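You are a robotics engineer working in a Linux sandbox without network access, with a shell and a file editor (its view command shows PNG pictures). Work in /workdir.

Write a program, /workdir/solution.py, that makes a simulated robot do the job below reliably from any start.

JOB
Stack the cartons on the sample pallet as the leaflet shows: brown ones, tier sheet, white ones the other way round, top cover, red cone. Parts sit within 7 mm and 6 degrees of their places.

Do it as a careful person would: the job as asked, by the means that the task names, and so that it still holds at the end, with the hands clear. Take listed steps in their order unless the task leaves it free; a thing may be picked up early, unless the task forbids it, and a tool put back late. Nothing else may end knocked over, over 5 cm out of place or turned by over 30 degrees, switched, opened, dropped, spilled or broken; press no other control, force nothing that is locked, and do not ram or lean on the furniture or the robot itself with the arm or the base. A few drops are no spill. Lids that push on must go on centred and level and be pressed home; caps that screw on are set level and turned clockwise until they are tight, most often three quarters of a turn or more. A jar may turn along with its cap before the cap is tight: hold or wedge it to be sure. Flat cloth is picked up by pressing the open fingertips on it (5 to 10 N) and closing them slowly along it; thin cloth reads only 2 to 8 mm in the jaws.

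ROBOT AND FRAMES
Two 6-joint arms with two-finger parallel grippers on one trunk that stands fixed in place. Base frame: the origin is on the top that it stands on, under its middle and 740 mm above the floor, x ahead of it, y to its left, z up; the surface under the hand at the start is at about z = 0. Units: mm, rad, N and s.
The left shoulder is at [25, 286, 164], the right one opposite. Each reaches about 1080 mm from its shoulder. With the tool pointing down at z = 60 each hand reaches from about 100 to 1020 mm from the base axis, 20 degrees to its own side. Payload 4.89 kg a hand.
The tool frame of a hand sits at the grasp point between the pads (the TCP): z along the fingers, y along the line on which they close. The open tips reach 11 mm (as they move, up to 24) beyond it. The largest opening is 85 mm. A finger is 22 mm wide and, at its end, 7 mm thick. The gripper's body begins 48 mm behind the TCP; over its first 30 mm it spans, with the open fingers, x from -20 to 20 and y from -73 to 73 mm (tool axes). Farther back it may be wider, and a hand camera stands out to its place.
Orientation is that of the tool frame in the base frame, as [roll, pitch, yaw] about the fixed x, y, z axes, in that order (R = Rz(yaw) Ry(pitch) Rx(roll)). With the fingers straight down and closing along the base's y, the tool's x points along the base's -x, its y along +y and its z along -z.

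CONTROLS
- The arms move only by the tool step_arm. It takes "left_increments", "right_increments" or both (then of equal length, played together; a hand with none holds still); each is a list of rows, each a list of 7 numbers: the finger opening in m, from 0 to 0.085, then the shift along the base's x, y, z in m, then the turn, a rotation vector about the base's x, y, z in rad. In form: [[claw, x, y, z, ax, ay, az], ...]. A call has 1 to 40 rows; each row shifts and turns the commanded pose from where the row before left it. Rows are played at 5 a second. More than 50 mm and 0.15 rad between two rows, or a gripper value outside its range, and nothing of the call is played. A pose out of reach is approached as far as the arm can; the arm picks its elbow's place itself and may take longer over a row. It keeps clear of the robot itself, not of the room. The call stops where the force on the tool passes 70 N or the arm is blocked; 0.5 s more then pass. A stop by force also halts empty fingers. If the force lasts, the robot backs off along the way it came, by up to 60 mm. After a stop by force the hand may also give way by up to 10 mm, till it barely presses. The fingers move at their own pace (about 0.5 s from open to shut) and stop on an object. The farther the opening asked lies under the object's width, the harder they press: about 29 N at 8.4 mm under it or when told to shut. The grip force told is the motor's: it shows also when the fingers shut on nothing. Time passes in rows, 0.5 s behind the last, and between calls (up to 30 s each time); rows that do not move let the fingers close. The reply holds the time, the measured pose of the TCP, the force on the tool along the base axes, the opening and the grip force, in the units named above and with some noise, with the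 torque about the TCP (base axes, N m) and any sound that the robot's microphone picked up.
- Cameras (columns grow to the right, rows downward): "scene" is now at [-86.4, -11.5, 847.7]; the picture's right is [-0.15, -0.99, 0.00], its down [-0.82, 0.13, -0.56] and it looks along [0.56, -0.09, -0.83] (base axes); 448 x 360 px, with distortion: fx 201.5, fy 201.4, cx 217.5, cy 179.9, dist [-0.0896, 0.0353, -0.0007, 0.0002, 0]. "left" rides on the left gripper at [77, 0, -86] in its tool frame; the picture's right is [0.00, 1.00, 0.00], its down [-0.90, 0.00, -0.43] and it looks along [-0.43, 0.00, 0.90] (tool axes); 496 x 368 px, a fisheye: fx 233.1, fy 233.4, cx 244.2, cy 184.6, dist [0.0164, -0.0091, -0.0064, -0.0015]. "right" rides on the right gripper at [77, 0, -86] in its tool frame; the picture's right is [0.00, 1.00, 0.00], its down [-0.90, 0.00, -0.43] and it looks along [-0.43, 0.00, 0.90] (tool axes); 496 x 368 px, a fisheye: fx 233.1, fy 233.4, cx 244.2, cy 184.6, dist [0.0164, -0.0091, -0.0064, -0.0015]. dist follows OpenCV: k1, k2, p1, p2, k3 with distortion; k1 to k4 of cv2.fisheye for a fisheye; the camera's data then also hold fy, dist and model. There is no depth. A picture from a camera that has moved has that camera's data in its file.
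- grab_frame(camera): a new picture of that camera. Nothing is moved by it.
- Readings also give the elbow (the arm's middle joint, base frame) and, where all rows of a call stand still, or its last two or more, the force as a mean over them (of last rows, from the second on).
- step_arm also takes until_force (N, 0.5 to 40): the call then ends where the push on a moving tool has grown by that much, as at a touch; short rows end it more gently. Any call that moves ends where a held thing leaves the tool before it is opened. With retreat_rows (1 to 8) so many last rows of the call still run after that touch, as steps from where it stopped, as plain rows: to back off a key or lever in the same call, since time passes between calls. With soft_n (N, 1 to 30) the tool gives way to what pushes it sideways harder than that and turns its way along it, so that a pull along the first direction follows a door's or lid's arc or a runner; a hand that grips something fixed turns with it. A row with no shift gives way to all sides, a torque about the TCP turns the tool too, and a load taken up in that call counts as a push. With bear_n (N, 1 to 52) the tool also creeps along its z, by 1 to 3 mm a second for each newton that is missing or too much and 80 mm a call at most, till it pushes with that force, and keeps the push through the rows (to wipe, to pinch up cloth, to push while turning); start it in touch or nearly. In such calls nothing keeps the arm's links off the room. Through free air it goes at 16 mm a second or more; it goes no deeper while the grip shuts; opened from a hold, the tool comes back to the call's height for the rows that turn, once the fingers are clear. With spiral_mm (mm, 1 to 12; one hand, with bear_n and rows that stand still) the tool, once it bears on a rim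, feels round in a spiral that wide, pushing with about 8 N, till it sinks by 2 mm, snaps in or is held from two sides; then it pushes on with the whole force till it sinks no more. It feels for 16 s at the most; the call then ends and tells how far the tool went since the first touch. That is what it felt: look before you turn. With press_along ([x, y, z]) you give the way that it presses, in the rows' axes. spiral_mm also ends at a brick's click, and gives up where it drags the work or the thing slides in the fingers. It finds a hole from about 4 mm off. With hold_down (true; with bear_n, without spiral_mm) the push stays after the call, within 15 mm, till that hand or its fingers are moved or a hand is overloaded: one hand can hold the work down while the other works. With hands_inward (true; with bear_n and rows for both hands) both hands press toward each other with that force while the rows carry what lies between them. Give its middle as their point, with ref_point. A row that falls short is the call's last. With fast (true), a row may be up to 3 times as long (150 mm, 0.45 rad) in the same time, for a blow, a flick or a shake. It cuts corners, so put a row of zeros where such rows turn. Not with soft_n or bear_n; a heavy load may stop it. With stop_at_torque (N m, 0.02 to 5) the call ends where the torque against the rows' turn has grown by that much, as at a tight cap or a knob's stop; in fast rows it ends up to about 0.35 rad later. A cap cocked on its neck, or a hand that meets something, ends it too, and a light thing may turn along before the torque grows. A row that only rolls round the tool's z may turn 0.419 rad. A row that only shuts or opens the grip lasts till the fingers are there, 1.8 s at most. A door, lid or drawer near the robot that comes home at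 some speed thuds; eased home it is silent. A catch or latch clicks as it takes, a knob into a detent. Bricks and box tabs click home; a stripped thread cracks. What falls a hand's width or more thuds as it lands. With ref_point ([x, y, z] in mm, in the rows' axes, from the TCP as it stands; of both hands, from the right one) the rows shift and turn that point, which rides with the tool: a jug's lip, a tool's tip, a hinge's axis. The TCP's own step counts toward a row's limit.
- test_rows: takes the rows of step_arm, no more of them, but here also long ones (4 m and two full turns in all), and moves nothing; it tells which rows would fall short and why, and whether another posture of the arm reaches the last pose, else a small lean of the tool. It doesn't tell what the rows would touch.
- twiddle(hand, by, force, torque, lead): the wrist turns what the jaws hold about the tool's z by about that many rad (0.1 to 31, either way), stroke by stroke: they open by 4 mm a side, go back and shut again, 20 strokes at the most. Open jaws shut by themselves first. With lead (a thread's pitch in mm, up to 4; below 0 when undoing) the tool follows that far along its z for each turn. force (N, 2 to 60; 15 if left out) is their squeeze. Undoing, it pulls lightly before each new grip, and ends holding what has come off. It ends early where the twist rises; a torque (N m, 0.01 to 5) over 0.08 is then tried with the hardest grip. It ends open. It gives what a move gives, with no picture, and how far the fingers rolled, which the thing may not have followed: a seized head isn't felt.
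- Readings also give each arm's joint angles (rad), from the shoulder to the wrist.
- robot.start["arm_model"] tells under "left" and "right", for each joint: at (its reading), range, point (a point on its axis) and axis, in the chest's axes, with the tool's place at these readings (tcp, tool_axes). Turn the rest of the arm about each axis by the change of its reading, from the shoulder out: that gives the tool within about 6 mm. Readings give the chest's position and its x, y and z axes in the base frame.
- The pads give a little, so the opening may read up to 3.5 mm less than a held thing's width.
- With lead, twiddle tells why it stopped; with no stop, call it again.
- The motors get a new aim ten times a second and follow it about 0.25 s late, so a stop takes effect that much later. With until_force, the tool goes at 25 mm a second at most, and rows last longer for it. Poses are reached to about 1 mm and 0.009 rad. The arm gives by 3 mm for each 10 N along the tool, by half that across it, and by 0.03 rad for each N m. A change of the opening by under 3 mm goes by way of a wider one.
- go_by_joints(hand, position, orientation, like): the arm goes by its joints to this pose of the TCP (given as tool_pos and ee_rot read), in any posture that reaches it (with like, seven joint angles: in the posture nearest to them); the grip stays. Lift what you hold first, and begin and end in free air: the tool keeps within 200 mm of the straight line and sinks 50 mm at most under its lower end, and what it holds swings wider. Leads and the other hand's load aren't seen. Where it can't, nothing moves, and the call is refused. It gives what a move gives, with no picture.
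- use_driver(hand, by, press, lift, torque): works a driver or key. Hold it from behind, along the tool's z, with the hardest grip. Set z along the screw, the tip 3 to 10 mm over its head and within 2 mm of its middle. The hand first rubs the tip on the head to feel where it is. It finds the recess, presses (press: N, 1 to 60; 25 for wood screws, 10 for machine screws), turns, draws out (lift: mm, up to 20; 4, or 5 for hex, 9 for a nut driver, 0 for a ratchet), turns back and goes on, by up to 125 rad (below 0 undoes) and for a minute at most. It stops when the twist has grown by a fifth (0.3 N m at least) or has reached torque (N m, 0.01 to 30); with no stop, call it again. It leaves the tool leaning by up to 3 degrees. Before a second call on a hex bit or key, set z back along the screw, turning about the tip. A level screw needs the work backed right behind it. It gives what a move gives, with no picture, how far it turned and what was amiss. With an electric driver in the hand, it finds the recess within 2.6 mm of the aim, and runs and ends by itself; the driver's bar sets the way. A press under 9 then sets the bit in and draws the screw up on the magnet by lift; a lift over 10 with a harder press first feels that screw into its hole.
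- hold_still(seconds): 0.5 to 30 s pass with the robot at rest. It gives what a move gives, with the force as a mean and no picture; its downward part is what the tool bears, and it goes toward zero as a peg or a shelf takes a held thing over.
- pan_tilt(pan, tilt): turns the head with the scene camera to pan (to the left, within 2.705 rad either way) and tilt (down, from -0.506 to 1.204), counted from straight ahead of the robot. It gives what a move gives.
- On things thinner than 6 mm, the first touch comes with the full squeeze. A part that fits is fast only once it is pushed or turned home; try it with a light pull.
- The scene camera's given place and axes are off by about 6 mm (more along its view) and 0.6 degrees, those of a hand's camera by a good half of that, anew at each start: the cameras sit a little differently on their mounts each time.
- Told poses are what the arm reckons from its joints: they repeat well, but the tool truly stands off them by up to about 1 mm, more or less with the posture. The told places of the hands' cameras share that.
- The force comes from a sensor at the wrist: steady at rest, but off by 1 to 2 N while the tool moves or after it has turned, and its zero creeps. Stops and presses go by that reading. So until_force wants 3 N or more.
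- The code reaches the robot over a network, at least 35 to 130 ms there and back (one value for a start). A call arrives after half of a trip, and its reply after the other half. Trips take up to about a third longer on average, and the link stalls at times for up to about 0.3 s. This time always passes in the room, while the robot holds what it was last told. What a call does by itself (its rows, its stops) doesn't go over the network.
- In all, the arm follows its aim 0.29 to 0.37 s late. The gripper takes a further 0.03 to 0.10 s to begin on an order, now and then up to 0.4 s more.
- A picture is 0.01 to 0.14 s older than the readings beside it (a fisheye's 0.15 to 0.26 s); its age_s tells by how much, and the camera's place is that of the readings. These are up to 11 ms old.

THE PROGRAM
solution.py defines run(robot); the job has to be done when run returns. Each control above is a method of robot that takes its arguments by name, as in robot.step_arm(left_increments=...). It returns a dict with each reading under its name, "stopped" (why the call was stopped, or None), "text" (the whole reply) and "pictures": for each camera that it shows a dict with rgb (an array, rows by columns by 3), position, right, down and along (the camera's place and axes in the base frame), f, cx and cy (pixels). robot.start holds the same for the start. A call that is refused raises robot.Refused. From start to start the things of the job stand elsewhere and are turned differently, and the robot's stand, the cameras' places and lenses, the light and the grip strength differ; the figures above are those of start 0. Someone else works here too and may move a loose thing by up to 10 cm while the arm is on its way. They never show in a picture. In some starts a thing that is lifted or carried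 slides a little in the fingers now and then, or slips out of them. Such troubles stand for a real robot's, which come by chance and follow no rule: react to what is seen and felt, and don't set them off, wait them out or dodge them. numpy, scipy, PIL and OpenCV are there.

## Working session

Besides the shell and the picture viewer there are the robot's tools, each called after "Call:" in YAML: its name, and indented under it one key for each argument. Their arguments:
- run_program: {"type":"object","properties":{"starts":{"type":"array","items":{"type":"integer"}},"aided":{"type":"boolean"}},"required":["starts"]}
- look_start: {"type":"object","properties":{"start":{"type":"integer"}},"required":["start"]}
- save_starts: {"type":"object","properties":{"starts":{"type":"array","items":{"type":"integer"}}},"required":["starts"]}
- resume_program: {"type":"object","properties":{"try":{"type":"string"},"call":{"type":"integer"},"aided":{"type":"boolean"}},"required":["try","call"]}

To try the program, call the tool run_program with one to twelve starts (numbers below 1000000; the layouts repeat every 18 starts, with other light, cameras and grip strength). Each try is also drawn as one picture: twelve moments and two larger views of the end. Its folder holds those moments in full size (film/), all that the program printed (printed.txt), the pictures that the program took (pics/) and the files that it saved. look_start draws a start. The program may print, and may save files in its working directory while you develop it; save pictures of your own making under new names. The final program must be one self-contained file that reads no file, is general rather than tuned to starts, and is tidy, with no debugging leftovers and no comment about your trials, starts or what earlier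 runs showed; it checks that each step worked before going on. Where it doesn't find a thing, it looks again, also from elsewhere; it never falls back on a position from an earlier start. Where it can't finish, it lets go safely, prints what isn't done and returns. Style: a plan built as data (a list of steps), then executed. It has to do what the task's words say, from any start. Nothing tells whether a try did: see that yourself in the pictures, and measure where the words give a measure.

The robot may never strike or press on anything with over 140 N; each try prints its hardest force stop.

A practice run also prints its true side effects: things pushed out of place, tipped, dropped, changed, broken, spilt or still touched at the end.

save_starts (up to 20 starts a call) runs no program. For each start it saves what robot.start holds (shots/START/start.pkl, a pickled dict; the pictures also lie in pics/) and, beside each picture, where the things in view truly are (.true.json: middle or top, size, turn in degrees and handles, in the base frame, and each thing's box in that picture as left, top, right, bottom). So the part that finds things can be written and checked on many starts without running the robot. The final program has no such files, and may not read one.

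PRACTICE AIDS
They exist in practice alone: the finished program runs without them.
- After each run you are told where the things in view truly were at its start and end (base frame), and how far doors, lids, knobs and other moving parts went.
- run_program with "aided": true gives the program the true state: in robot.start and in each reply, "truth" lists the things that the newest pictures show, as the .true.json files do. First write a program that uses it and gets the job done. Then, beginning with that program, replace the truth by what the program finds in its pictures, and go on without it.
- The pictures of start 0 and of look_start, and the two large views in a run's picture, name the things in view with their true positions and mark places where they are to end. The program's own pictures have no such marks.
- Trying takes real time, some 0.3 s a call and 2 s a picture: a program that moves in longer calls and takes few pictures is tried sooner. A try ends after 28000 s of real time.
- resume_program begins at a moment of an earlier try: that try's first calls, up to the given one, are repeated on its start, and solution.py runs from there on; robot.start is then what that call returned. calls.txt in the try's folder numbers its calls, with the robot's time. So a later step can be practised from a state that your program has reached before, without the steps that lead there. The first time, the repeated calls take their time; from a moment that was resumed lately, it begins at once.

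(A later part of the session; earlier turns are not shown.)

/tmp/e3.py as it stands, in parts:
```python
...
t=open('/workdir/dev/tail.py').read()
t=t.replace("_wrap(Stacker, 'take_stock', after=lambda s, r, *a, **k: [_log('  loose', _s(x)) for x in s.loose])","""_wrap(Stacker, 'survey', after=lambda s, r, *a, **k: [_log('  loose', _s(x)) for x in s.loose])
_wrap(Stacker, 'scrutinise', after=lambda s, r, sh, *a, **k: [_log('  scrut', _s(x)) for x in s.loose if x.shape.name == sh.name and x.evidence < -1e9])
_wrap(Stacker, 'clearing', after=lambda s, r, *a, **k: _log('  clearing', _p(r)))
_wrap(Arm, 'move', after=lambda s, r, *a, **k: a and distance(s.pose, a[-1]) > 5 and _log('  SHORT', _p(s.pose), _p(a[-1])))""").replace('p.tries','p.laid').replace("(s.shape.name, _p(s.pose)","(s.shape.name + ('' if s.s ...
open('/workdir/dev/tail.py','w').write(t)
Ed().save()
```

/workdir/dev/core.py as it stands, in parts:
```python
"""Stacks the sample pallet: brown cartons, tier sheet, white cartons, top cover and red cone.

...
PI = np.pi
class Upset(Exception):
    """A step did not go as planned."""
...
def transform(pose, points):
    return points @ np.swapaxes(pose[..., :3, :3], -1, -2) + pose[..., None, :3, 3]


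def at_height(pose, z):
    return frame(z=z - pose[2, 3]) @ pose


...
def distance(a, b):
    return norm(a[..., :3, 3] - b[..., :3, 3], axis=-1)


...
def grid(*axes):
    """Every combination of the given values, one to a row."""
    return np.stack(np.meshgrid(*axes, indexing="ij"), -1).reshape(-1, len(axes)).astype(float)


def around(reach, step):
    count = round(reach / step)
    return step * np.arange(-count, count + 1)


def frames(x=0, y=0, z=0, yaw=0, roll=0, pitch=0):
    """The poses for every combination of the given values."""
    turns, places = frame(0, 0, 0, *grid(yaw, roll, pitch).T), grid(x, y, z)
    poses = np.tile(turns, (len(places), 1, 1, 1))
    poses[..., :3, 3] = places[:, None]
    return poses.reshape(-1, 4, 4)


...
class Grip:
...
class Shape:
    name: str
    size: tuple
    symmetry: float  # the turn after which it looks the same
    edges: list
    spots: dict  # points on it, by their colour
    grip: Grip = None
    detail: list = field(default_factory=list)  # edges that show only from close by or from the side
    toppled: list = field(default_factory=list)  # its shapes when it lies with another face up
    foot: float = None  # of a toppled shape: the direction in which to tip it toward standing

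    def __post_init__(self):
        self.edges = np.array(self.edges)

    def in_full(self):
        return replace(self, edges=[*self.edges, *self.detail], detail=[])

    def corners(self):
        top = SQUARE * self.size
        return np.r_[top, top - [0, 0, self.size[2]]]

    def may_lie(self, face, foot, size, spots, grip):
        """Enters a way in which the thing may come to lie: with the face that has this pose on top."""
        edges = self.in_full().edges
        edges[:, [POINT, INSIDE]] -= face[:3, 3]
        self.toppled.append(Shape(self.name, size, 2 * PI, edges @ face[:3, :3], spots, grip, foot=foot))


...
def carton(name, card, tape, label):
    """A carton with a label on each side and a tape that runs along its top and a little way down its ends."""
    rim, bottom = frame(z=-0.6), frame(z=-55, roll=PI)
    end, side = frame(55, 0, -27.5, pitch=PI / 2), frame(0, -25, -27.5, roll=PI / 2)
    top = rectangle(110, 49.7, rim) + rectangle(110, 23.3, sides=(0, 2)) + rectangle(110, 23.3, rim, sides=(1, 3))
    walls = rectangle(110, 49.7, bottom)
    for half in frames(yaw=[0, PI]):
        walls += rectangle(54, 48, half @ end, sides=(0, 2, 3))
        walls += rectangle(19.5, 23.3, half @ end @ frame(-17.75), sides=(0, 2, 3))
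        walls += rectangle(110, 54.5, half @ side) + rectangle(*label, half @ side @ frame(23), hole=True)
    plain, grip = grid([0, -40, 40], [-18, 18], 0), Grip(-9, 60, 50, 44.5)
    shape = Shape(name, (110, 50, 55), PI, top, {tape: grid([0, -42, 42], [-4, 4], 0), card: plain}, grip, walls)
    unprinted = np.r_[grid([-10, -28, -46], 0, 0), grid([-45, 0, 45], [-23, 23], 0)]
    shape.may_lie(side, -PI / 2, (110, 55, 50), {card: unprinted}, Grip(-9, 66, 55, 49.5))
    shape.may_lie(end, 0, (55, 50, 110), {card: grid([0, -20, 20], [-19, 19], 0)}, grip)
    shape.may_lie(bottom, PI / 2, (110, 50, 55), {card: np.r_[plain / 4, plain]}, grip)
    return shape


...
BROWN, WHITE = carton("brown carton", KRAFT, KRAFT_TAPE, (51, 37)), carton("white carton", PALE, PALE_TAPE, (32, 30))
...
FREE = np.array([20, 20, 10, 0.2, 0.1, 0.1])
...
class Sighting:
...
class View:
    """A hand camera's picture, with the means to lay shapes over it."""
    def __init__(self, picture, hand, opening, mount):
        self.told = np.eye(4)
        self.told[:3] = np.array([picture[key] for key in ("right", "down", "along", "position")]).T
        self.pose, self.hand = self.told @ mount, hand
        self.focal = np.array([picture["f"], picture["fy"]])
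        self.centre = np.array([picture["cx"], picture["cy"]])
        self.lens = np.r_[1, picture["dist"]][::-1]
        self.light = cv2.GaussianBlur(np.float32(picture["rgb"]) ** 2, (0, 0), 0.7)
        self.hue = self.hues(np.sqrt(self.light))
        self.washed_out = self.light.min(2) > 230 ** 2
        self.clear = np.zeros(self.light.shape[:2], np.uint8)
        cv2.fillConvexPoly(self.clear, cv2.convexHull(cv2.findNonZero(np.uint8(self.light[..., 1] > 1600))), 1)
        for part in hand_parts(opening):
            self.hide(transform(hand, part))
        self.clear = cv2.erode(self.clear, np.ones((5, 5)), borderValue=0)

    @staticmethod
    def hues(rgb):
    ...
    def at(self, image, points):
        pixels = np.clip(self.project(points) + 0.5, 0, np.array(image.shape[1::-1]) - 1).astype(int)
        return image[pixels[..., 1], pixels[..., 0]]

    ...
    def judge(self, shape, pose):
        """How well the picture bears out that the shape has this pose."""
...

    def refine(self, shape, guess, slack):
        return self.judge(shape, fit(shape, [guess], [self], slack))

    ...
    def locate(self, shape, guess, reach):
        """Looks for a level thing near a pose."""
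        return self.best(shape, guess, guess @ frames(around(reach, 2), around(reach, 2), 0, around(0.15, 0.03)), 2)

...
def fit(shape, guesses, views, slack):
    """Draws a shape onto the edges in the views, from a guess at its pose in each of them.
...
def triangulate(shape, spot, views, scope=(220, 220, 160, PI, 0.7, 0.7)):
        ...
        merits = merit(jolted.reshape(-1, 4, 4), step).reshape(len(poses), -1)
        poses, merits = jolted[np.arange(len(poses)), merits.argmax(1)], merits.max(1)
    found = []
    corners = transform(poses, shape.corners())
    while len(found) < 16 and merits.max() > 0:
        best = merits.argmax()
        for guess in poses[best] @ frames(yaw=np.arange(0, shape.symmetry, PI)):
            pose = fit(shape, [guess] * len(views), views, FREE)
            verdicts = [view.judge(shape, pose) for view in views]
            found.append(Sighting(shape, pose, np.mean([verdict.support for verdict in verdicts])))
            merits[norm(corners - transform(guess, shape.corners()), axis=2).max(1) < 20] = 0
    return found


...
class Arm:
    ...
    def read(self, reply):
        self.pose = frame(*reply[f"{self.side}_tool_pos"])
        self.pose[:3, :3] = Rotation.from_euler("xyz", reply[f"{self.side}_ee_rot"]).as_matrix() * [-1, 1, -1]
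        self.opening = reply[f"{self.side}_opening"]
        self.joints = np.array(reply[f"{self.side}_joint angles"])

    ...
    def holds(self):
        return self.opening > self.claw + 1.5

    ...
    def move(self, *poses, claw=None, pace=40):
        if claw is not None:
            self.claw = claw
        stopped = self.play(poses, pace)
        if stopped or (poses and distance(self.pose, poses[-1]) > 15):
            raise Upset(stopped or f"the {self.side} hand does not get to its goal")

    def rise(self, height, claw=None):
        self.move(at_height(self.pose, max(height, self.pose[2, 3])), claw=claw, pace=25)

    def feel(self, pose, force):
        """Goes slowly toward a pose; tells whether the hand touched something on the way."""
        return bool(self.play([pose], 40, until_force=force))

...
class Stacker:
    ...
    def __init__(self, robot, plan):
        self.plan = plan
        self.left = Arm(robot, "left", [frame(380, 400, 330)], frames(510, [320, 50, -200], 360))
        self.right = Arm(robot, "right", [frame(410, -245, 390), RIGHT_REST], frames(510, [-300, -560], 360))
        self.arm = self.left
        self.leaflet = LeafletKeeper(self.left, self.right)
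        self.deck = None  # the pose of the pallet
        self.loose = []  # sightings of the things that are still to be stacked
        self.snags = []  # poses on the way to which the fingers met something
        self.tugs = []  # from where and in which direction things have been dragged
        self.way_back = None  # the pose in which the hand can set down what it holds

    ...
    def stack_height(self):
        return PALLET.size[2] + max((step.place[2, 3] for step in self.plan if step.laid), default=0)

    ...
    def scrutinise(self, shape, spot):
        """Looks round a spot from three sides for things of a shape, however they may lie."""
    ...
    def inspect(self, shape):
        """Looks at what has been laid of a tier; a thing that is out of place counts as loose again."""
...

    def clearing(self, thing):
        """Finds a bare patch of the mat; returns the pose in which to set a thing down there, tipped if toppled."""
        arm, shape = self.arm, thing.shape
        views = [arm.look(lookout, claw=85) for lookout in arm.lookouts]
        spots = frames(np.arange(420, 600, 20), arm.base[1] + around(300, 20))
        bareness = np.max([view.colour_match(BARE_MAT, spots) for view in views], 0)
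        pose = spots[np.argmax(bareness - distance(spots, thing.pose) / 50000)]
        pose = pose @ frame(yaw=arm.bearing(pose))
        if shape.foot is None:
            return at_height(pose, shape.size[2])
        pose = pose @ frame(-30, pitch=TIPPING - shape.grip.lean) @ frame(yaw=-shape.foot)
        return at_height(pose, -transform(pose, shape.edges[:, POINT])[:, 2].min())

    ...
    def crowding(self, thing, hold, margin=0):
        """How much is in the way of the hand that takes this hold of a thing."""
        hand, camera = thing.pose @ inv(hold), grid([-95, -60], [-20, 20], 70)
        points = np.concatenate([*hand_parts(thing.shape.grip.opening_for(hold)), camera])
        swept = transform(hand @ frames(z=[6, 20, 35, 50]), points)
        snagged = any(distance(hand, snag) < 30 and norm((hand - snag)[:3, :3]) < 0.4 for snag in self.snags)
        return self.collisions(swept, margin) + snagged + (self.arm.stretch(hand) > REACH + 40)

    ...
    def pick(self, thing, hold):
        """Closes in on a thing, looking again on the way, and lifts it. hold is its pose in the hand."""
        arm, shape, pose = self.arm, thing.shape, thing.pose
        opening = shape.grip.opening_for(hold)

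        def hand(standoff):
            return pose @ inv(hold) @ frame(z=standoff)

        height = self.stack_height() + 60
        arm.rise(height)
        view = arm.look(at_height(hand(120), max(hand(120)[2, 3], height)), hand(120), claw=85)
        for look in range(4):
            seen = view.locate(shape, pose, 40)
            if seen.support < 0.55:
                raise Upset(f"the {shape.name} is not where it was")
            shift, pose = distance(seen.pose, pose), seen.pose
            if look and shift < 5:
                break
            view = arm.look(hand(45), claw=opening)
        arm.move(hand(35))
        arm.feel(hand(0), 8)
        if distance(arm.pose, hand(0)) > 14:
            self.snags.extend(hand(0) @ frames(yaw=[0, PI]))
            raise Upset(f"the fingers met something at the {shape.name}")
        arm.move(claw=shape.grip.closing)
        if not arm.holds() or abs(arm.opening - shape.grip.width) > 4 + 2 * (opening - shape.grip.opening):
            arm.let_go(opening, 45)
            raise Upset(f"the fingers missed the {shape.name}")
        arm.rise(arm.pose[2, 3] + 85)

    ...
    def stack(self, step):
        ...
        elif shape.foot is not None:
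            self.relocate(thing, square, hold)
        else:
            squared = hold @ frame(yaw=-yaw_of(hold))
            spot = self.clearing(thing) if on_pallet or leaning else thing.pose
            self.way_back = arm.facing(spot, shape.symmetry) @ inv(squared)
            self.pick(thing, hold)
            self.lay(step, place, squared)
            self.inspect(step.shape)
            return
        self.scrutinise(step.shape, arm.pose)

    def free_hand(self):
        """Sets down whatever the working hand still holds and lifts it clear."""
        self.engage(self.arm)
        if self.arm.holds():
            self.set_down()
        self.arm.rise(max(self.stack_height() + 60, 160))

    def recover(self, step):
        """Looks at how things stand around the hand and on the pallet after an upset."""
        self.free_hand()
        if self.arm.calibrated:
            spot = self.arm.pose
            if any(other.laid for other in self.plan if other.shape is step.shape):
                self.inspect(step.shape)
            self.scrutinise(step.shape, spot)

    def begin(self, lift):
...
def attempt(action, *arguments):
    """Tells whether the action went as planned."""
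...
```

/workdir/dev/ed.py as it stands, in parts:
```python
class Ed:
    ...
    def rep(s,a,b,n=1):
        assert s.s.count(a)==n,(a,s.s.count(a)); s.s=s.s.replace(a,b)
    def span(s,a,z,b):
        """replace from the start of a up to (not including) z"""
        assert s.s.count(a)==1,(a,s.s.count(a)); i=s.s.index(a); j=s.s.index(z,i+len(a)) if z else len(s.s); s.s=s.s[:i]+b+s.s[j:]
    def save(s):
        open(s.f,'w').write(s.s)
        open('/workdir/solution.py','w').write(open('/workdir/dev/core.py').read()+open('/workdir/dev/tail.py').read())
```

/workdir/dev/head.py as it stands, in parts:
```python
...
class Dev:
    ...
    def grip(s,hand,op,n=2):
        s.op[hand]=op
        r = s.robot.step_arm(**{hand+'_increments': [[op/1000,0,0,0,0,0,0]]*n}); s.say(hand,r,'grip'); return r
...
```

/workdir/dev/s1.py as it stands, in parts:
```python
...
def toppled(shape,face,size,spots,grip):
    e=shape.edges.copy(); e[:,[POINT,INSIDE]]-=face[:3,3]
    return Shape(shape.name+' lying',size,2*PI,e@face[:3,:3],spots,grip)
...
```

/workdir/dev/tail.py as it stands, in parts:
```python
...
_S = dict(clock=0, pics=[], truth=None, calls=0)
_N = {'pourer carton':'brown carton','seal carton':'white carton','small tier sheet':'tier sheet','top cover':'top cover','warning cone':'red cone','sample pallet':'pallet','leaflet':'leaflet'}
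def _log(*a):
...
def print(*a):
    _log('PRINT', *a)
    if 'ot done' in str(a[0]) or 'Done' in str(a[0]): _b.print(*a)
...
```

View /workdir/dev/t.png

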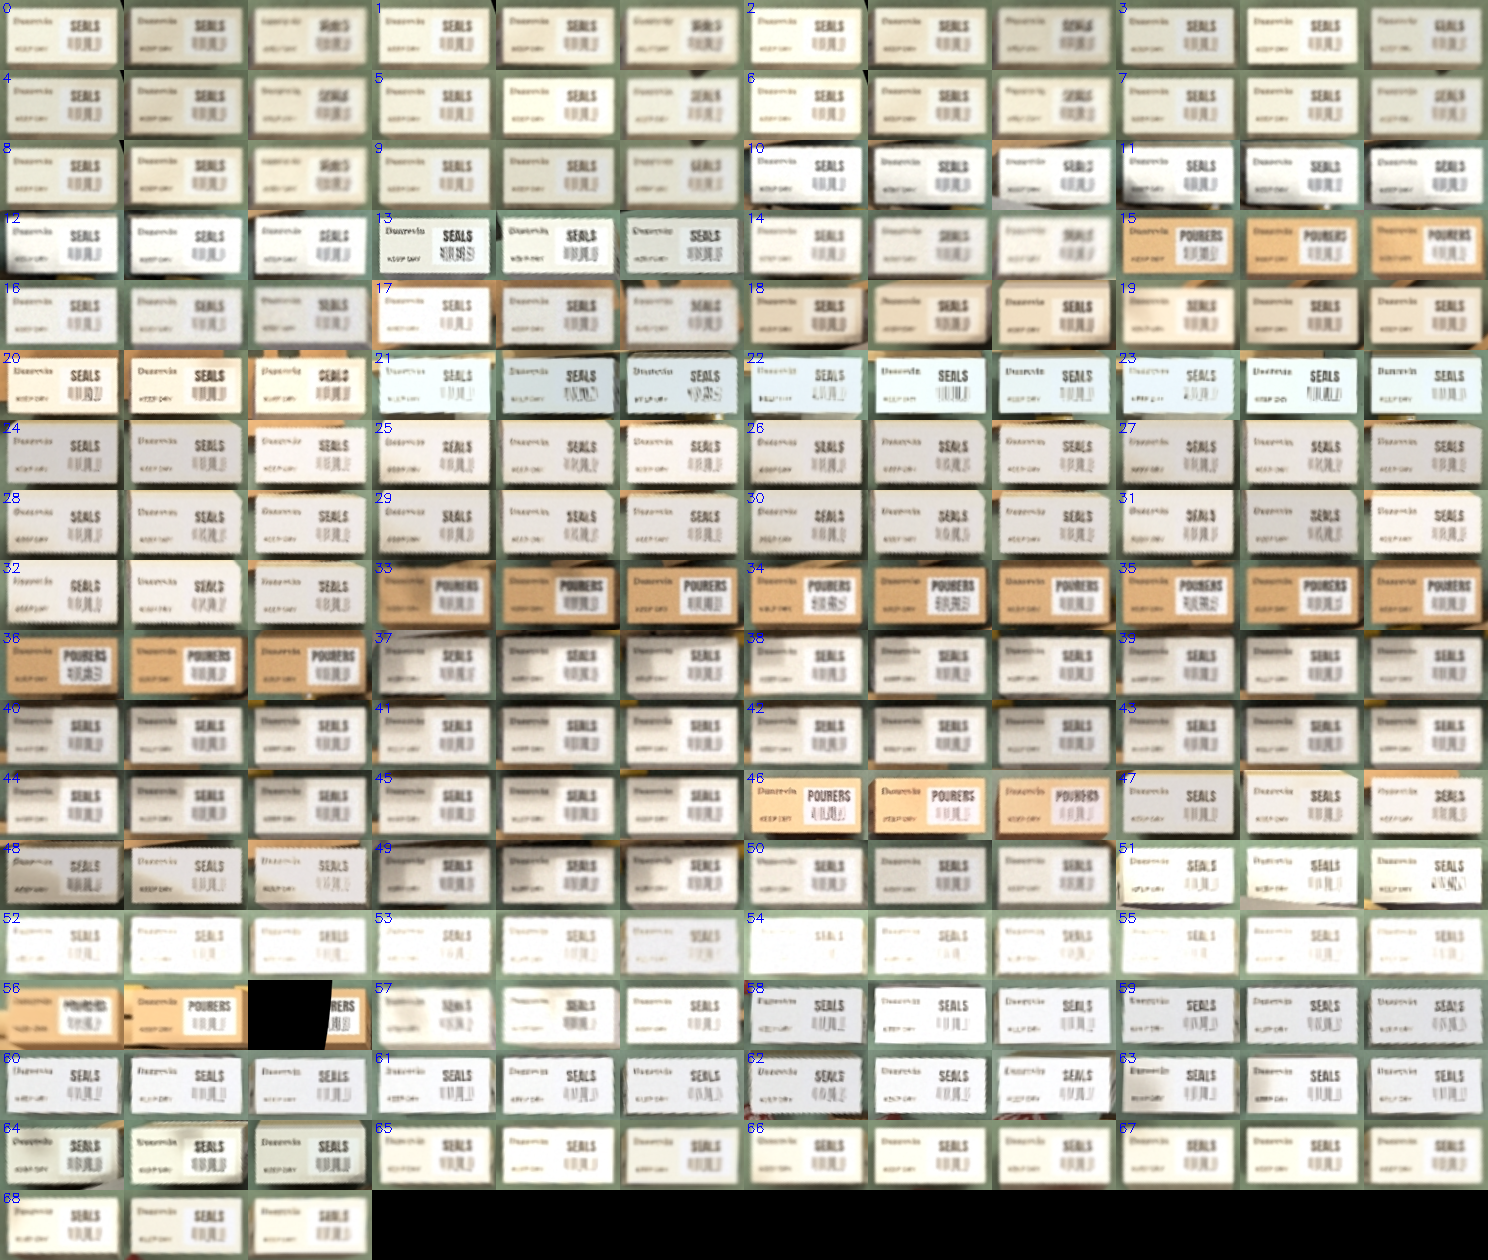

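```bash
cd /workdir && cat dev/ed.py && cp dev/core.py dev/core_v6.py && python3 - <<'E'
import sys; sys.path.insert(0,'/workdir/dev')
from ed import Ed
e=Ed()
e.rep('''    foot: float = None  # of a toppled shape: the direction in which to tip it toward standing
''','''    foot: float = None  # of a toppled shape: the direction in which to tip it toward standing
    blank: tuple = ()  # points without print that tell it from a printed face of the same outline
''')
e.rep('''    def may_lie(self, face, foot, size, spots, grip):''','''    def may_lie(self, face, foot, size, spots, grip, blank=()):''')
e.rep('''spots, grip, foot=foot))''','''spots, grip, foot=foot, blank=blank))''')
e.rep('''    shape.may_lie(side, -PI / 2, (110, 55, 50), {card: unprinted}, Grip(-9, 66, 55, 49.5))
''','''    lettering = grid(23 + around(12, 3), around(9, 3), 0)
    shape.may_lie(side, -PI / 2, (110, 55, 50), {card: unprinted}, Grip(-9, 66, 55, 49.5), -lettering)
''')
e.rep('''{card: np.r_[plain / 4, plain]}, grip)''','''{card: np.r_[plain / 4, plain]}, grip, np.r_[lettering, -lettering])''')
e.rep('''        self.clear = cv2.erode(self.clear, np.ones((5, 5)), borderValue=0)
''','''        self.clear = cv2.erode(self.clear, np.ones((5, 5)), borderValue=0)
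        self.ink = cv2.morphologyEx(np.sqrt(self.light[..., 1]), cv2.MORPH_BLACKHAT, np.ones((15, 15))) * self.clear
''')
e.rep('''    def refine(self, shape, guess, slack):''','''    def stray_print(self, shape, pose):
        """How much it speaks against a pose that there is print where the shape has none."""
        return (self.at(self.ink, transform(pose, np.reshape(shape.blank, (-1, 3)))) > 12).sum() / 250

    def refine(self, shape, guess, slack):''')
e.rep('''            verdicts = [view.judge(shape, pose) for view in views]
            found.append(Sighting(shape, pose, np.mean([verdict.support for verdict in verdicts])))
''','''            support = np.mean([view.judge(shape, pose).support - view.stray_print(shape, pose) for view in views])
            found.append(Sighting(shape, pose, support))
''')
# snags
e.rep('''        self.snags = []  # poses on the way to which the fingers met something''','''        self.snags = []  # grips that the hand has set out for and not got to''')
e.rep('''        height = self.stack_height() + 60
        arm.rise(height)
''','''        self.snags.append(hand(0))
        height = self.stack_height() + 60
        arm.rise(height)
''')
e.rep('''            self.snags.extend(hand(0) @ frames(yaw=[0, PI]))
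            raise Upset(f"the fingers met something at the {shape.name}")
''','''            raise Upset(f"the fingers met something at the {shape.name}")
        self.snags.pop()
''')
e.rep('''            shift, pose = distance(seen.pose, pose), seen.pose
''','''            shift, pose = distance(seen.pose, pose), seen.pose
            self.snags[-1] = hand(0)
''')
e.rep('''        snagged = any(distance(hand, snag) < 30 and norm((hand - snag)[:3, :3]) < 0.4 for snag in self.snags)
''','''        snagged = any(distance(twin, snag) < 30 and norm((twin - snag)[:3, :3]) < 0.4
                      for twin, snag in product(hand @ frames(yaw=[0, PI]), self.snags))
''')
e.rep('''            self.inspect(step.shape)
            return
        self.scrutinise(step.shape, arm.pose)
''','''            self.inspect(step.shape)
            return
        self.review(step.shape)
''')
e.rep('''        """Looks at how things stand around the hand and on the pallet after an upset."""
        self.free_hand()
        if self.arm.calibrated:
            spot = self.arm.pose
            if any(other.laid for other in self.plan if other.shape is step.shape):
                self.inspect(step.shape)
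            self.scrutinise(step.shape, spot)
''','''        self.free_hand()
        if self.arm.calibrated:
            self.review(step.shape)
''')
e.rep('''    def clearing(self, thing):''','''    def review(self, shape):
        """Looks for a stray thing around the hand, and at the top of the stack unless that thing may cover it."""
        self.scrutinise(shape, self.arm.pose)
        heights = [seen.pose[2, 3] - seen.shape.size[2] for seen in self.loose if seen.shape.name == shape.name]
        tiers = [step.shape for step in self.plan if step.laid]
        if shape in tiers or (tiers and heights and max(heights) < 25):
            self.inspect(tiers[-1])

    def clearing(self, thing):''')
e.save()
E
cat > dev/u4.py <<'E'
import pickle,sys,cv2,numpy as np
sys.path.insert(0,'dev')
from core import *
D=pickle.load(open('dev/sides.pkl','rb')); R=[]
for k,d in enumerate(D):
    V=[View(p,p['hand'],p['opening'],p['mount']) for p in d['pics']]
    sh=(WHITE if d['white'] else BROWN).toppled[0]
    G=d['pose']@frames(yaw=[0,PI])
    pen=np.array([np.mean([v.stray_print(sh,g) for v in V]) for g in G]); s=np.array([np.mean([v.judge(sh,fit(sh,[g]*3,V,FREE)).support for v in V]) for g in G])
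    o=np.argsort(pen); R.append(np.r_[pen[o],(s-pen)[o]])
R=np.array(R); print(R.min(0).round(3),R.max(0).round(3),np.sort(R[:,2]-R[:,3])[:8].round(2),np.sort(R[:,2])[:8].round(2), V[0].stray_print(WHITE,G[0]))
E
python3 dev/u4.py; awk 'length>120' dev/core.py
```

```text
class Ed:
    def __init__(s,f='/workdir/dev/core.py'): s.f=f; s.s=open(f).read()
    def rep(s,a,b,n=1):
        assert s.s.count(a)==n,(a,s.s.count(a)); s.s=s.s.replace(a,b)
    def span(s,a,z,b):
        """replace from the start of a up to (not including) z"""
        assert s.s.count(a)==1,(a,s.s.count(a)); i=s.s.index(a); j=s.s.index(z,i+len(a)) if z else len(s.s); s.s=s.s[:i]+b+s.s[j:]
    def save(s):
        open(s.f,'w').write(s.s)
        open('/workdir/solution.py','w').write(open('/workdir/dev/core.py').read()+open('/workdir/dev/tail.py').read())
[0.    0.121 0.677 0.311] [0.053 0.231 0.898 0.65 ] [0.07 0.09 0.11 0.11 0.11 0.12 0.17 0.17] [0.68 0.68 0.69 0.7  0.7  0.71 0.71 0.71] 0.0
```

```bash
cd /workdir && python3 - <<'E'
import sys; sys.path.insert(0,'/workdir/dev')
from ed import Ed
e=Ed()
e.rep('''    """A step did not go as planned."""
''','''    """A step did not go as planned."""


class Snag(Upset):
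    """A hand did not get to its goal."""
''')
e.rep('''            raise Upset(stopped or f"the {self.side} hand''','''            raise Snag(stopped or f"the {self.side} hand''')
e.rep('''        snagged = any(distance(twin, snag) < 30 and norm((twin - snag)[:3, :3]) < 0.4
                      for twin, snag in product(hand @ frames(yaw=[0, PI]), self.snags))
''','''        snagged = any(distance(hand, snag) < 30 and norm((hand - snag)[:3, :3]) < 0.4 for snag in self.snags)
''')
e.span('''        self.snags.append(hand(0))
''','''        arm.move(claw=shape.grip.closing)
        if not arm.holds() or abs''','''        height = self.stack_height() + 60
        arm.rise(height)
        try:
            view = arm.look(at_height(hand(120), max(hand(120)[2, 3], height)), hand(120), claw=85)
            for look in range(4):
                seen = view.locate(shape, pose, 40)
                if seen.support < 0.55:
                    raise Upset(f"the {shape.name} is not where it was")
                shift, pose = distance(seen.pose, pose), seen.pose
                if look and shift < 5:
                    break
                view = arm.look(hand(45), claw=opening)
            arm.move(hand(35))
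            arm.feel(hand(0), 8)
            if distance(arm.pose, hand(0)) > 14:
                raise Snag(f"the fingers met something at the {shape.name}")
        except Snag:
            self.snags.extend(hand(0) @ frames(yaw=[0, PI]))
            raise
''')
e.save()
E
python3 - <<'E'
import pickle
s=pickle.load(open(__import__('glob').glob('/workdir/shots/*/start.pkl')[0],'rb')); print(s['arm_model']['right']['range'])
E
cat dev/resume.py; cat dev/resume_state.py | head -20; sed -n 292,297p runs/047_start146/calls.txt | cut -c1-150; sed -n 173,177p runs/047_start145/calls.txt | cut -c1-150;  sed -n 304,308p runs/047_start147/calls.txt | cut -c1-150
```

```text
[[-2.96706, 2.96706], [-1.65806, 1.95477], [0.0, 0.0], [0.03491, 2.86234], [-1.15192, 4.76475], [-2.96706, 2.96706], [-3.05433, 3.05433]]

# rebuilds the program's state at a moment of an earlier practice run
def _resume(robot):
    robot.r.start.setdefault('arm_model', _ST['arm_model'])
    s = Stacker(robot, make_plan()); s.deck = frame(*_ST['deck'], 36)
    for a in (s.left, s.right): a.mount = np.array(_ST['mount'][a.side]); a.calibrated = True
    st = min(_ST['cases'], key=lambda c: abs(c['clock'] - robot.start['clock']))
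    s.deck = frame(*st['deck'], 36)
    for a in (s.left, s.right): a.mount = np.array(st['mount'][a.side])
    for p in s.plan[:st['n']]: p.done = p.laid = True
    s.loose = [Sighting(globals()[n], frame(x, y, globals()[n].size[2], np.radians(a))) for n, x, y, a in st['loose']]
    s.arm = getattr(s, st['arm']); s.leaflet.pose = frame(200, 30, 58) if st['arm'] == 'right' else frame(245, -80)
    if st['arm'] == 'right': s.left.claw = 0
    step = s.plan[st['n']]; step.attempts = 2; ok = True
    s.scrutinise(step.shape, s.arm.pose)
    while not step.done and step.attempts < 9:
        step.attempts += 1
        ok = attempt(s.stack if ok else s.recover, step)
    print('Done' if step.done else 'Not done')
    raise SystemExit('practice stub')
_run = _resume
_ST = {'cases': [{'clock': 887, 'n': 8, 'arm': 'left', 'loose': [('COVER', 465, 85, 0), ('CONE', 440, 291, 14)], 'deck': (520, -150), 'mount': {'left': [[0.9999959326845069, 0.0017937072603697644, 0.0022174825157270732, 0.7418238566126547], [-0.001804098660335401, 0.9999873602218172, 0.004693040019559124, -0.37159316077193694], [-0.0022090365472837, -0.00469702148872072, 0.9999865289825995, 0.2472025424251001], [0.0, 0.0, 0.0, 1.0]], 'right': [[0.999992025216504, -0.0023002892361024966, 0.0032646857160539473, -4.175914950490892], [0.002294978455488189, 0.9999960388114582, 0.0016295506379456956, 2.792612666044306], [-0.003268421221810435, -0.001622045259249941, 0.9999933431737902, 2.1250364731873788], [0.0, 0.0, 0.0, 1.0]]}}, {'clock': 713, 'n': 6, 'arm': 'right', 'loose': [('COVER', 460, 112, 117)], 'deck': (520, -150), 'mount': {'left': [[0.9999983017482393, -0.001524815805009329, -0.001035102602700635, 1.8966022032177534], [0.0015240297064163528, 0.9999985500140883, -0.0007598046953072947, 1.3444409699009157], [0.0010362596640244894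, 0.0007582258778520302, 0.9999991756293736, -0.9660088595770162], [0.0, 0.0, 0.0, 1.0]], 'right': [[0.9999904622854844, -0.0011789565615402554, 0.00420540122811845, 4.213694995219498], [0.001174512624607816, 0.9999987494822783, 0.001059034453748597, 2.886962417061966], [-0.004206644524807824, -0.0010540850561463694, 0.9999905964790552, 2.8530266978767713], [0.0, 0.0, 0.0, 1.0]]}}, {'clock': 550, 'n': 8, 'arm': 'left', 'loose': [('COVER', 480, 80, 89), ('CONE', 434, 243, 38)], 'deck': (520, -150), 'mount': {'left': [[0.9999947354584242, -0.0017812305287083971, -0.002712245055121175, 3.309129325914114], [0.0017818574187532282, 0.9999983863310585, 0.00022873438280056566, 1.9141544375010255], [0.002711833249790111, -0.00023356601259168894, 0.9999962956968105, -5.762853043266546], [0.0, 0.0, 0.0, 1.0]], 'right': [[0.9999878969513946, 0.0003363314665999421, 0.004908444954528696, -0.7896676579548512], [-0.0003427614651307034, 0.9999990842486993, 0.0013092044685468825, 1.8359094450042335], [-0.004908000132954856, -0.001310871048965692, 0.9999870964926435, -2.242088574704809], [0.0, 0.0, 0.0, 1.0]]}}], 'arm_model': {'left': {'at': [0.25534, 0.08936, 0.0, 1.45211, 1.54165, 1.57045, 0.25552], 'range': [[-2.96706, 2.96706], [-1.65806, 1.95477], [0.0, 0.0], [0.03491, 2.86234], [-1.15192, 4.76475], [-2.96706, 2.96706], [-3.05433, 3.05433]], 'point': [[60.0, 420.0, 0.0], [25.1, 286.5, 0.0], [25.1, 286.5, 0.0], [94.9, 403.6, 423.3], [474.1, 304.7, 434.8], [442.0, 181.8, 434.8], [538.7, 156.5, 334.8]], 'axis': [[0.0, 0.0, -1.0], [0.2526, 0.9676, 0.0], [0.0, 0.0, 0.0], [0.2526, 0.9676, 0.0], [-0.2526, -0.9676, 0.0], [0.9676, -0.2526, 0.0001], [0.0, 0.0004, 1.0]], 'slides': [False, False, False, False, False, False, False], 'tcp': [538.7, 156.4, 192.8], 'tool_axes': [[-1.0, -0.0001, 0.0],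 [-0.0001, 1.0, -0.0004], [0.0, -0.0004, -1.0]]}, 'right': {'at': [-0.24941, 0.10297, 0.0, 1.48178, 1.58493, 1.5708, -0.24766], 'range': [[-2.96706, 2.96706], [-1.65806, 1.95477], [0.0, 0.0], [0.03491, 2.86234], [-1.15192, 4.76475], [-2.96706, 2.96706], [-3.05433, 3.05433]], 'point': [[60.0, -420.0, 0.0], [94.1, -286.3, 0.0], [94.1, -286.3, 0.0], [104.1, -424.0, 422.8], [483.9, -520.8, 417.3], [515.3, -397.7, 417.3], [612.2, -422.4, 317.3]], 'axis': [[0.0, 0.0, 1.0], [0.2469, 0.969, 0.0], [0.0, 0.0, 0.0], [0.2469, 0.969, 0.0], [-0.2469, -0.969, 0.0], [-0.969, 0.2469, -0.0003], [0.0002, -0.0001, -1.0]], 'slides': [False, False, False, False, False, False, False], 'tcp': [612.2, -422.4, 175.3], 'tool_axes': [[-1.0, 0.0018, -0.0002], [0.0018, 1.0, -0.0001], [0.0002, -0.0001, -1.0]]}}, 'deck': (520, -150), 'mount': {'left': [[0.9999959326845069, 0.0017937072603697644, 0.0022174825157270732, 0.7418238566126547], [-0.001804098660335401, 0.9999873602218172, 0.004693040019559124, -0.37159316077193694], [-0.0022090365472837, -0.00469702148872072, 0.9999865289825995, 0.2472025424251001], [0.0, 0.0, 0.0, 1.0]], 'right': [[0.999992025216504, -0.0023002892361024966, 0.0032646857160539473, -4.175914950490892], [0.002294978455488189, 0.9999960388114582, 0.0016295506379456956, 2.792612666044306], [-0.003268421221810435, -0.001622045259249941, 0.9999933431737902, 2.1250364731873788], [0.0, 0.0, 0.0, 1.0]]}}
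292 656.6 s step_arm
293 656.7 s grab_frame
294 660.8 s step_arm
295 662.1 s step_arm
296 663.4 s step_arm
297 664.9 s step_arm
173 327.0 s grab_frame
174 329.2 s step_arm
175 330.4 s step_arm
176 331.6 s step_arm
177 333.2 s step_arm
304 721.9 s grab_frame
305 726.0 s step_arm
306 727.3 s step_arm
307 728.6 s step_arm
308 730.0 s step_arm
```

```bash
cd /workdir && cat > dev/mkresume.py <<'E'
import pickle,sys,re,numpy as np
old={}; exec(open('dev/resume_state.py').read(),old)
N={'pourer carton':'BROWN','seal carton':'WHITE','top cover':'COVER','warning cone':'CONE'}
cases=[]
for a in sys.argv[1:]:
    run,call,n,arm,dy=a.split(',')
    clock=float([l for l in open(f'runs/{run}/calls.txt') if l.split()[0]==call][0].split()[1])
    P=[p for p in pickle.load(open(f'runs/{run}/pics.pkl','rb')) if 'mount' in p]
    mount={p['cam']:p['mount'].tolist() for p in P}
    loose={t['name']:(N[t['name']],*t['centre'][:2],t['yaw']-90) for p in P if p['clock']<clock for t in p['truth'] if t['name'] in('top cover','warning cone') and t['centre'][2]<40}
    cases.append(dict(clock=clock,n=int(n),arm=arm,loose=list(loose.values()),deck=(520,float(dy)),mount=mount))
open('dev/resume_state.py','w').write('_ST = '+repr(dict(old['_ST'],cases=cases))+'\n')
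print([(c['clock'],c['loose']) for c in cases])
E
python3 dev/mkresume.py 047_start146,295,5,right,-150 047_start145,175,5,right,-150
sed -i 's/    s.scrutinise(step.shape, s.arm.pose)/    s.review(step.shape)/' dev/resume.py
python3 - <<'E'
s=open('/workdir/dev/resume.py').read()
s=s.replace('''        step.attempts += 1
        ok = attempt(s.stack if ok else s.recover, step)''','''        now = next(p for p in s.plan if not p.done); now.attempts += 1
        ok = attempt(s.stack if ok else s.recover, now)''').replace("p.done = p.laid = True","p.done = p.laid = True; p.attempts = 1")
open('/workdir/dev/resume.py','w').write(s)
E
cat dev/core.py dev/tail.py dev/resume.py dev/resume_state.py > solution.py
```

```text
[(662.1, [('COVER', 465.0, 85.0, 0.0), ('CONE', 452.0, 230.0, -77.0)]), (330.4, [('COVER', 385.0, 85.0, -3.0), ('CONE', 475.0, 241.0, -212.0)])]
```

Call:
resume_program:
  try: "047_start146"
  call: 295
  aided: true

```text
start 146: the program crashed; ended at 882 s after 74 calls; force stops 0; side effects: load leaflet is still touched; picture: runs/048_start146/film.png
truly, at the start (base frame, mm): pourer carton middle [659.0, -305.0, 28.0], turned -5.0 degrees; pourer carton middle [682.0, -15.0, 28.0], turned 79.0 degrees; pourer carton middle [647.0, -414.0, 28.0], turned 105.0 degrees; pourer carton middle [640.0, 91.0, 28.0], turned -174.0 degrees; seal carton middle [633.0, 190.0, 28.0], turned -177.0 degrees; seal carton middle [508.0, -577.0, 28.0], turned 137.0 degrees; seal carton middle [444.0, 342.0, 28.0], turned 25.0 degrees; seal carton middle [626.0, -610.0, 28.0], turned 80.0 degrees; small tier sheet middle [465.0, -385.0, 20.0], turned 90.0 degrees; top cover middle [465.0, 85.0, 12.0], turned 90.0 degrees; warning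 cone middle [452.0, 230.0, 35.0], turned 13.0 degrees; sample pallet middle [520.0, -150.0, 18.0], turned 90.0 degrees; leaflet middle [222.0, -122.0, 133.0], turned 102.0 degrees
truly, at the end (base frame, mm): pourer carton middle [576.0, -177.0, 64.0], turned 90.0 degrees; pourer carton middle [547.0, -93.0, 64.0], turned 0.0 degrees; pourer carton middle [494.0, -205.0, 64.0], turned -179.0 degrees; pourer carton middle [463.0, -123.0, 64.0], turned 90.0 degrees; seal carton middle [633.0, 190.0, 28.0], turned -177.0 degrees; seal carton middle [463.0, -176.0, 123.0], turned -90.0 degrees; seal carton middle [437.0, 341.0, 28.0], turned 23.0 degrees; seal carton middle [626.0, -610.0, 28.0], turned 80.0 degrees; small tier sheet middle [520.0, -148.0, 93.0], turned 90.0 degrees; top cover middle [465.0, 85.0, 12.0], turned 90.0 degrees; warning cone middle [452.0, 230.0, 35.0], turned 13.0 degrees; leaflet middle [200.0, 30.0, 190.0], turned 90.0 degrees; sample pallet middle [520.0, -150.0, 18.0], turned 90.0 degrees; calculator middle [70.0, 270.0, 10.0], turned 78.0 degrees
Done
practice stub
```

Call:
resume_program:
  try: "047_start145"
  call: 175
  aided: true

```text
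start 145: the program crashed; ended at 547 s after 89 calls; force stops 0; side effects: load leaflet is still touched; picture: runs/049_start145/film.png
truly, at the start (base frame, mm): pourer carton middle [667.0, -325.0, 28.0], turned 0.0 degrees; pourer carton middle [663.0, 9.0, 28.0], turned -175.0 degrees; pourer carton middle [636.0, -405.0, 28.0], turned -176.0 degrees; pourer carton middle [665.0, 96.0, 28.0], turned -173.0 degrees; seal carton middle [651.0, 184.0, 28.0], turned 177.0 degrees; seal carton middle [673.0, -137.0, 28.0], turned 95.0 degrees; seal carton middle [630.0, 358.0, 28.0], turned 124.0 degrees; seal carton middle [592.0, -565.0, 28.0], turned 170.0 degrees; small tier sheet middle [465.0, -385.0, 20.0], turned 90.0 degrees; top cover middle [385.0, 85.0, 12.0], turned 87.0 degrees; warning cone middle [475.0, 241.0, 35.0], turned -122.0 degrees; sample pallet middle [520.0, -150.0, 18.0], turned 90.0 degrees
truly, at the end (base frame, mm): pourer carton middle [576.0, -177.0, 64.0], turned 89.0 degrees; pourer carton middle [464.0, -123.0, 64.0], turned 90.0 degrees; pourer carton middle [494.0, -206.0, 64.0], turned -180.0 degrees; pourer carton middle [547.0, -93.0, 64.0], turned -180.0 degrees; seal carton middle [651.0, 184.0, 28.0], turned 177.0 degrees; seal carton middle [463.0, -177.0, 123.0], turned -90.0 degrees; seal carton middle [630.0, 358.0, 28.0], turned 124.0 degrees; seal carton middle [592.0, -565.0, 28.0], turned 170.0 degrees; small tier sheet middle [520.0, -150.0, 93.0], turned 90.0 degrees; top cover middle [385.0, 85.0, 12.0], turned 87.0 degrees; warning cone middle [475.0, 241.0, 35.0], turned -122.0 degrees; leaflet middle [200.0, 29.0, 190.0], turned 90.0 degrees; sample pallet middle [520.0, -150.0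, 18.0], turned 90.0 degrees; calculator middle [70.0, 270.0, 10.0], turned 78.0 degrees
Done
practice stub
```

```bash
cd /workdir && for n in 048 049; do grep -e PRINT -e chose -e "done " -e inspect -e Error runs/$n*/log.txt | sed -e 's/  */ /g' | cut -c1-150; echo; done
```

```text
 709.4 c10 inspect pic 3 tier sheet [ 519.6 -149.1 95. -0. 0. 0. ] sup 0.97 ev 68 ERR [-0.4 -0.1 0. -0. ] tilt 0
 709.4 c10 done xxxxx......
 709.4 c10 chose right white carton [ 457. -270.7 60.4 18.3 -24.8 0.6] sup 0.82 ev -inf ERR [-0.7 -0.7 -0.6 0.3] tilt 26
 722.9 c16 PRINT Upset: the right hand does not get to its goal
 769.7 c27 inspect pic 9 tier sheet [ 519.6 -149.1 95. 0. 0. 0. ] sup 0.97 ev 68 ERR [-0.4 -0.1 0. 0. ] tilt 0
 769.7 c27 done xxxxx......
 769.7 c27 chose right white carton [ 457. -270.8 60.5 -161.9 24.9 -0.4] sup 0.85 ev -inf ERR [-0.6 -0.9 -0.4 0.1] tilt 26
 769.7 c27 PRINT slant [ 7.8 7.2 6. 180. 22.9 -22.9]
 850.8 c54 inspect pic 17 tier sheet [ 519.9 -149.1 95. 0.2 0. 0. ] sup 0.96 ev 66 ERR [-0.1 -1.1 0. 0.2] tilt 0
 850.8 c54 done xxxxx......
 850.8 c54 chose right white carton [ 458. -578.3 55. -39.3 0.1 0.3] sup 0.89 ev -inf ERR [-0.1 -0.1 -0.5 -0.3] tilt 0
 882.0 c74 inspect pic 22 white carton [ 463. -176.7 150. 89.7 0. 0. ] sup 0.97 ev 55 ERR [ 0. -0.7 -0.5 -0.3] tilt 0
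 882.0 c74 done xxxxxx.....
 882.0 c74 PRINT Done

 377.5 c10 inspect pic 3 tier sheet [ 521.5 -149.4 95. -0.1 0. 0. ] sup 0.96 ev 68 ERR [ 0.5 0.6 0. -0.1] tilt 0
 377.5 c10 done xxxxx......
 377.5 c10 chose right white carton/foot-1.6 [ 651.4 -146. 56. -80. -0.6 7. ] sup 0.73 ev -inf ERR [ 0.6 -0. -0.8 180. ] tilt 90
 377.5 c10 PRINT slant [ 0. 7.8 7.4 180. 22.9 0. ]
 465.6 c38 inspect pic 11 tier sheet [ 510.4 -150.3 95. -7.1 0. 0. ] sup 0.97 ev 66 ERR [ 0.4 0.7 0. -0.1] tilt 0
 478.4 c45 done xxxx?......
 478.4 c45 chose right tier sheet [ 510.3 -150.6 95.3 172.8 0.1 -0.1] sup 0.96 ev -inf ERR [ 0.3 0.4 0.3 -0.2] tilt 0
 518.9 c69 inspect pic 21 tier sheet [ 520.1 -150.2 95. 0.4 0. 0. ] sup 0.97 ev 68 ERR [ 0.1 -0.2 0. 0.4] tilt 0
 518.9 c69 done xxxxx......
 518.9 c69 chose right white carton [ 389.1 -530.7 55.5 -134.2 0.1 0.2] sup 0.83 ev -inf ERR [ 0.2 0.3 -0. -0.2] tilt 0
 547.3 c89 inspect pic 26 white carton [ 462.6 -176.2 150. 89.9 0. 0. ] sup 0.99 ev 56 ERR [-0.4 0.8 -0.5 -0.1] tilt 0
 547.3 c89 done xxxxxx.....
 547.3 c89 PRINT Done
```

```bash
cd /workdir && cp dev/core.py solution.py && cp dev/core.py dev/core_v7.py && python3 -c "import solution" && awk 'length>120' solution.py
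```

```text
(no output)
```

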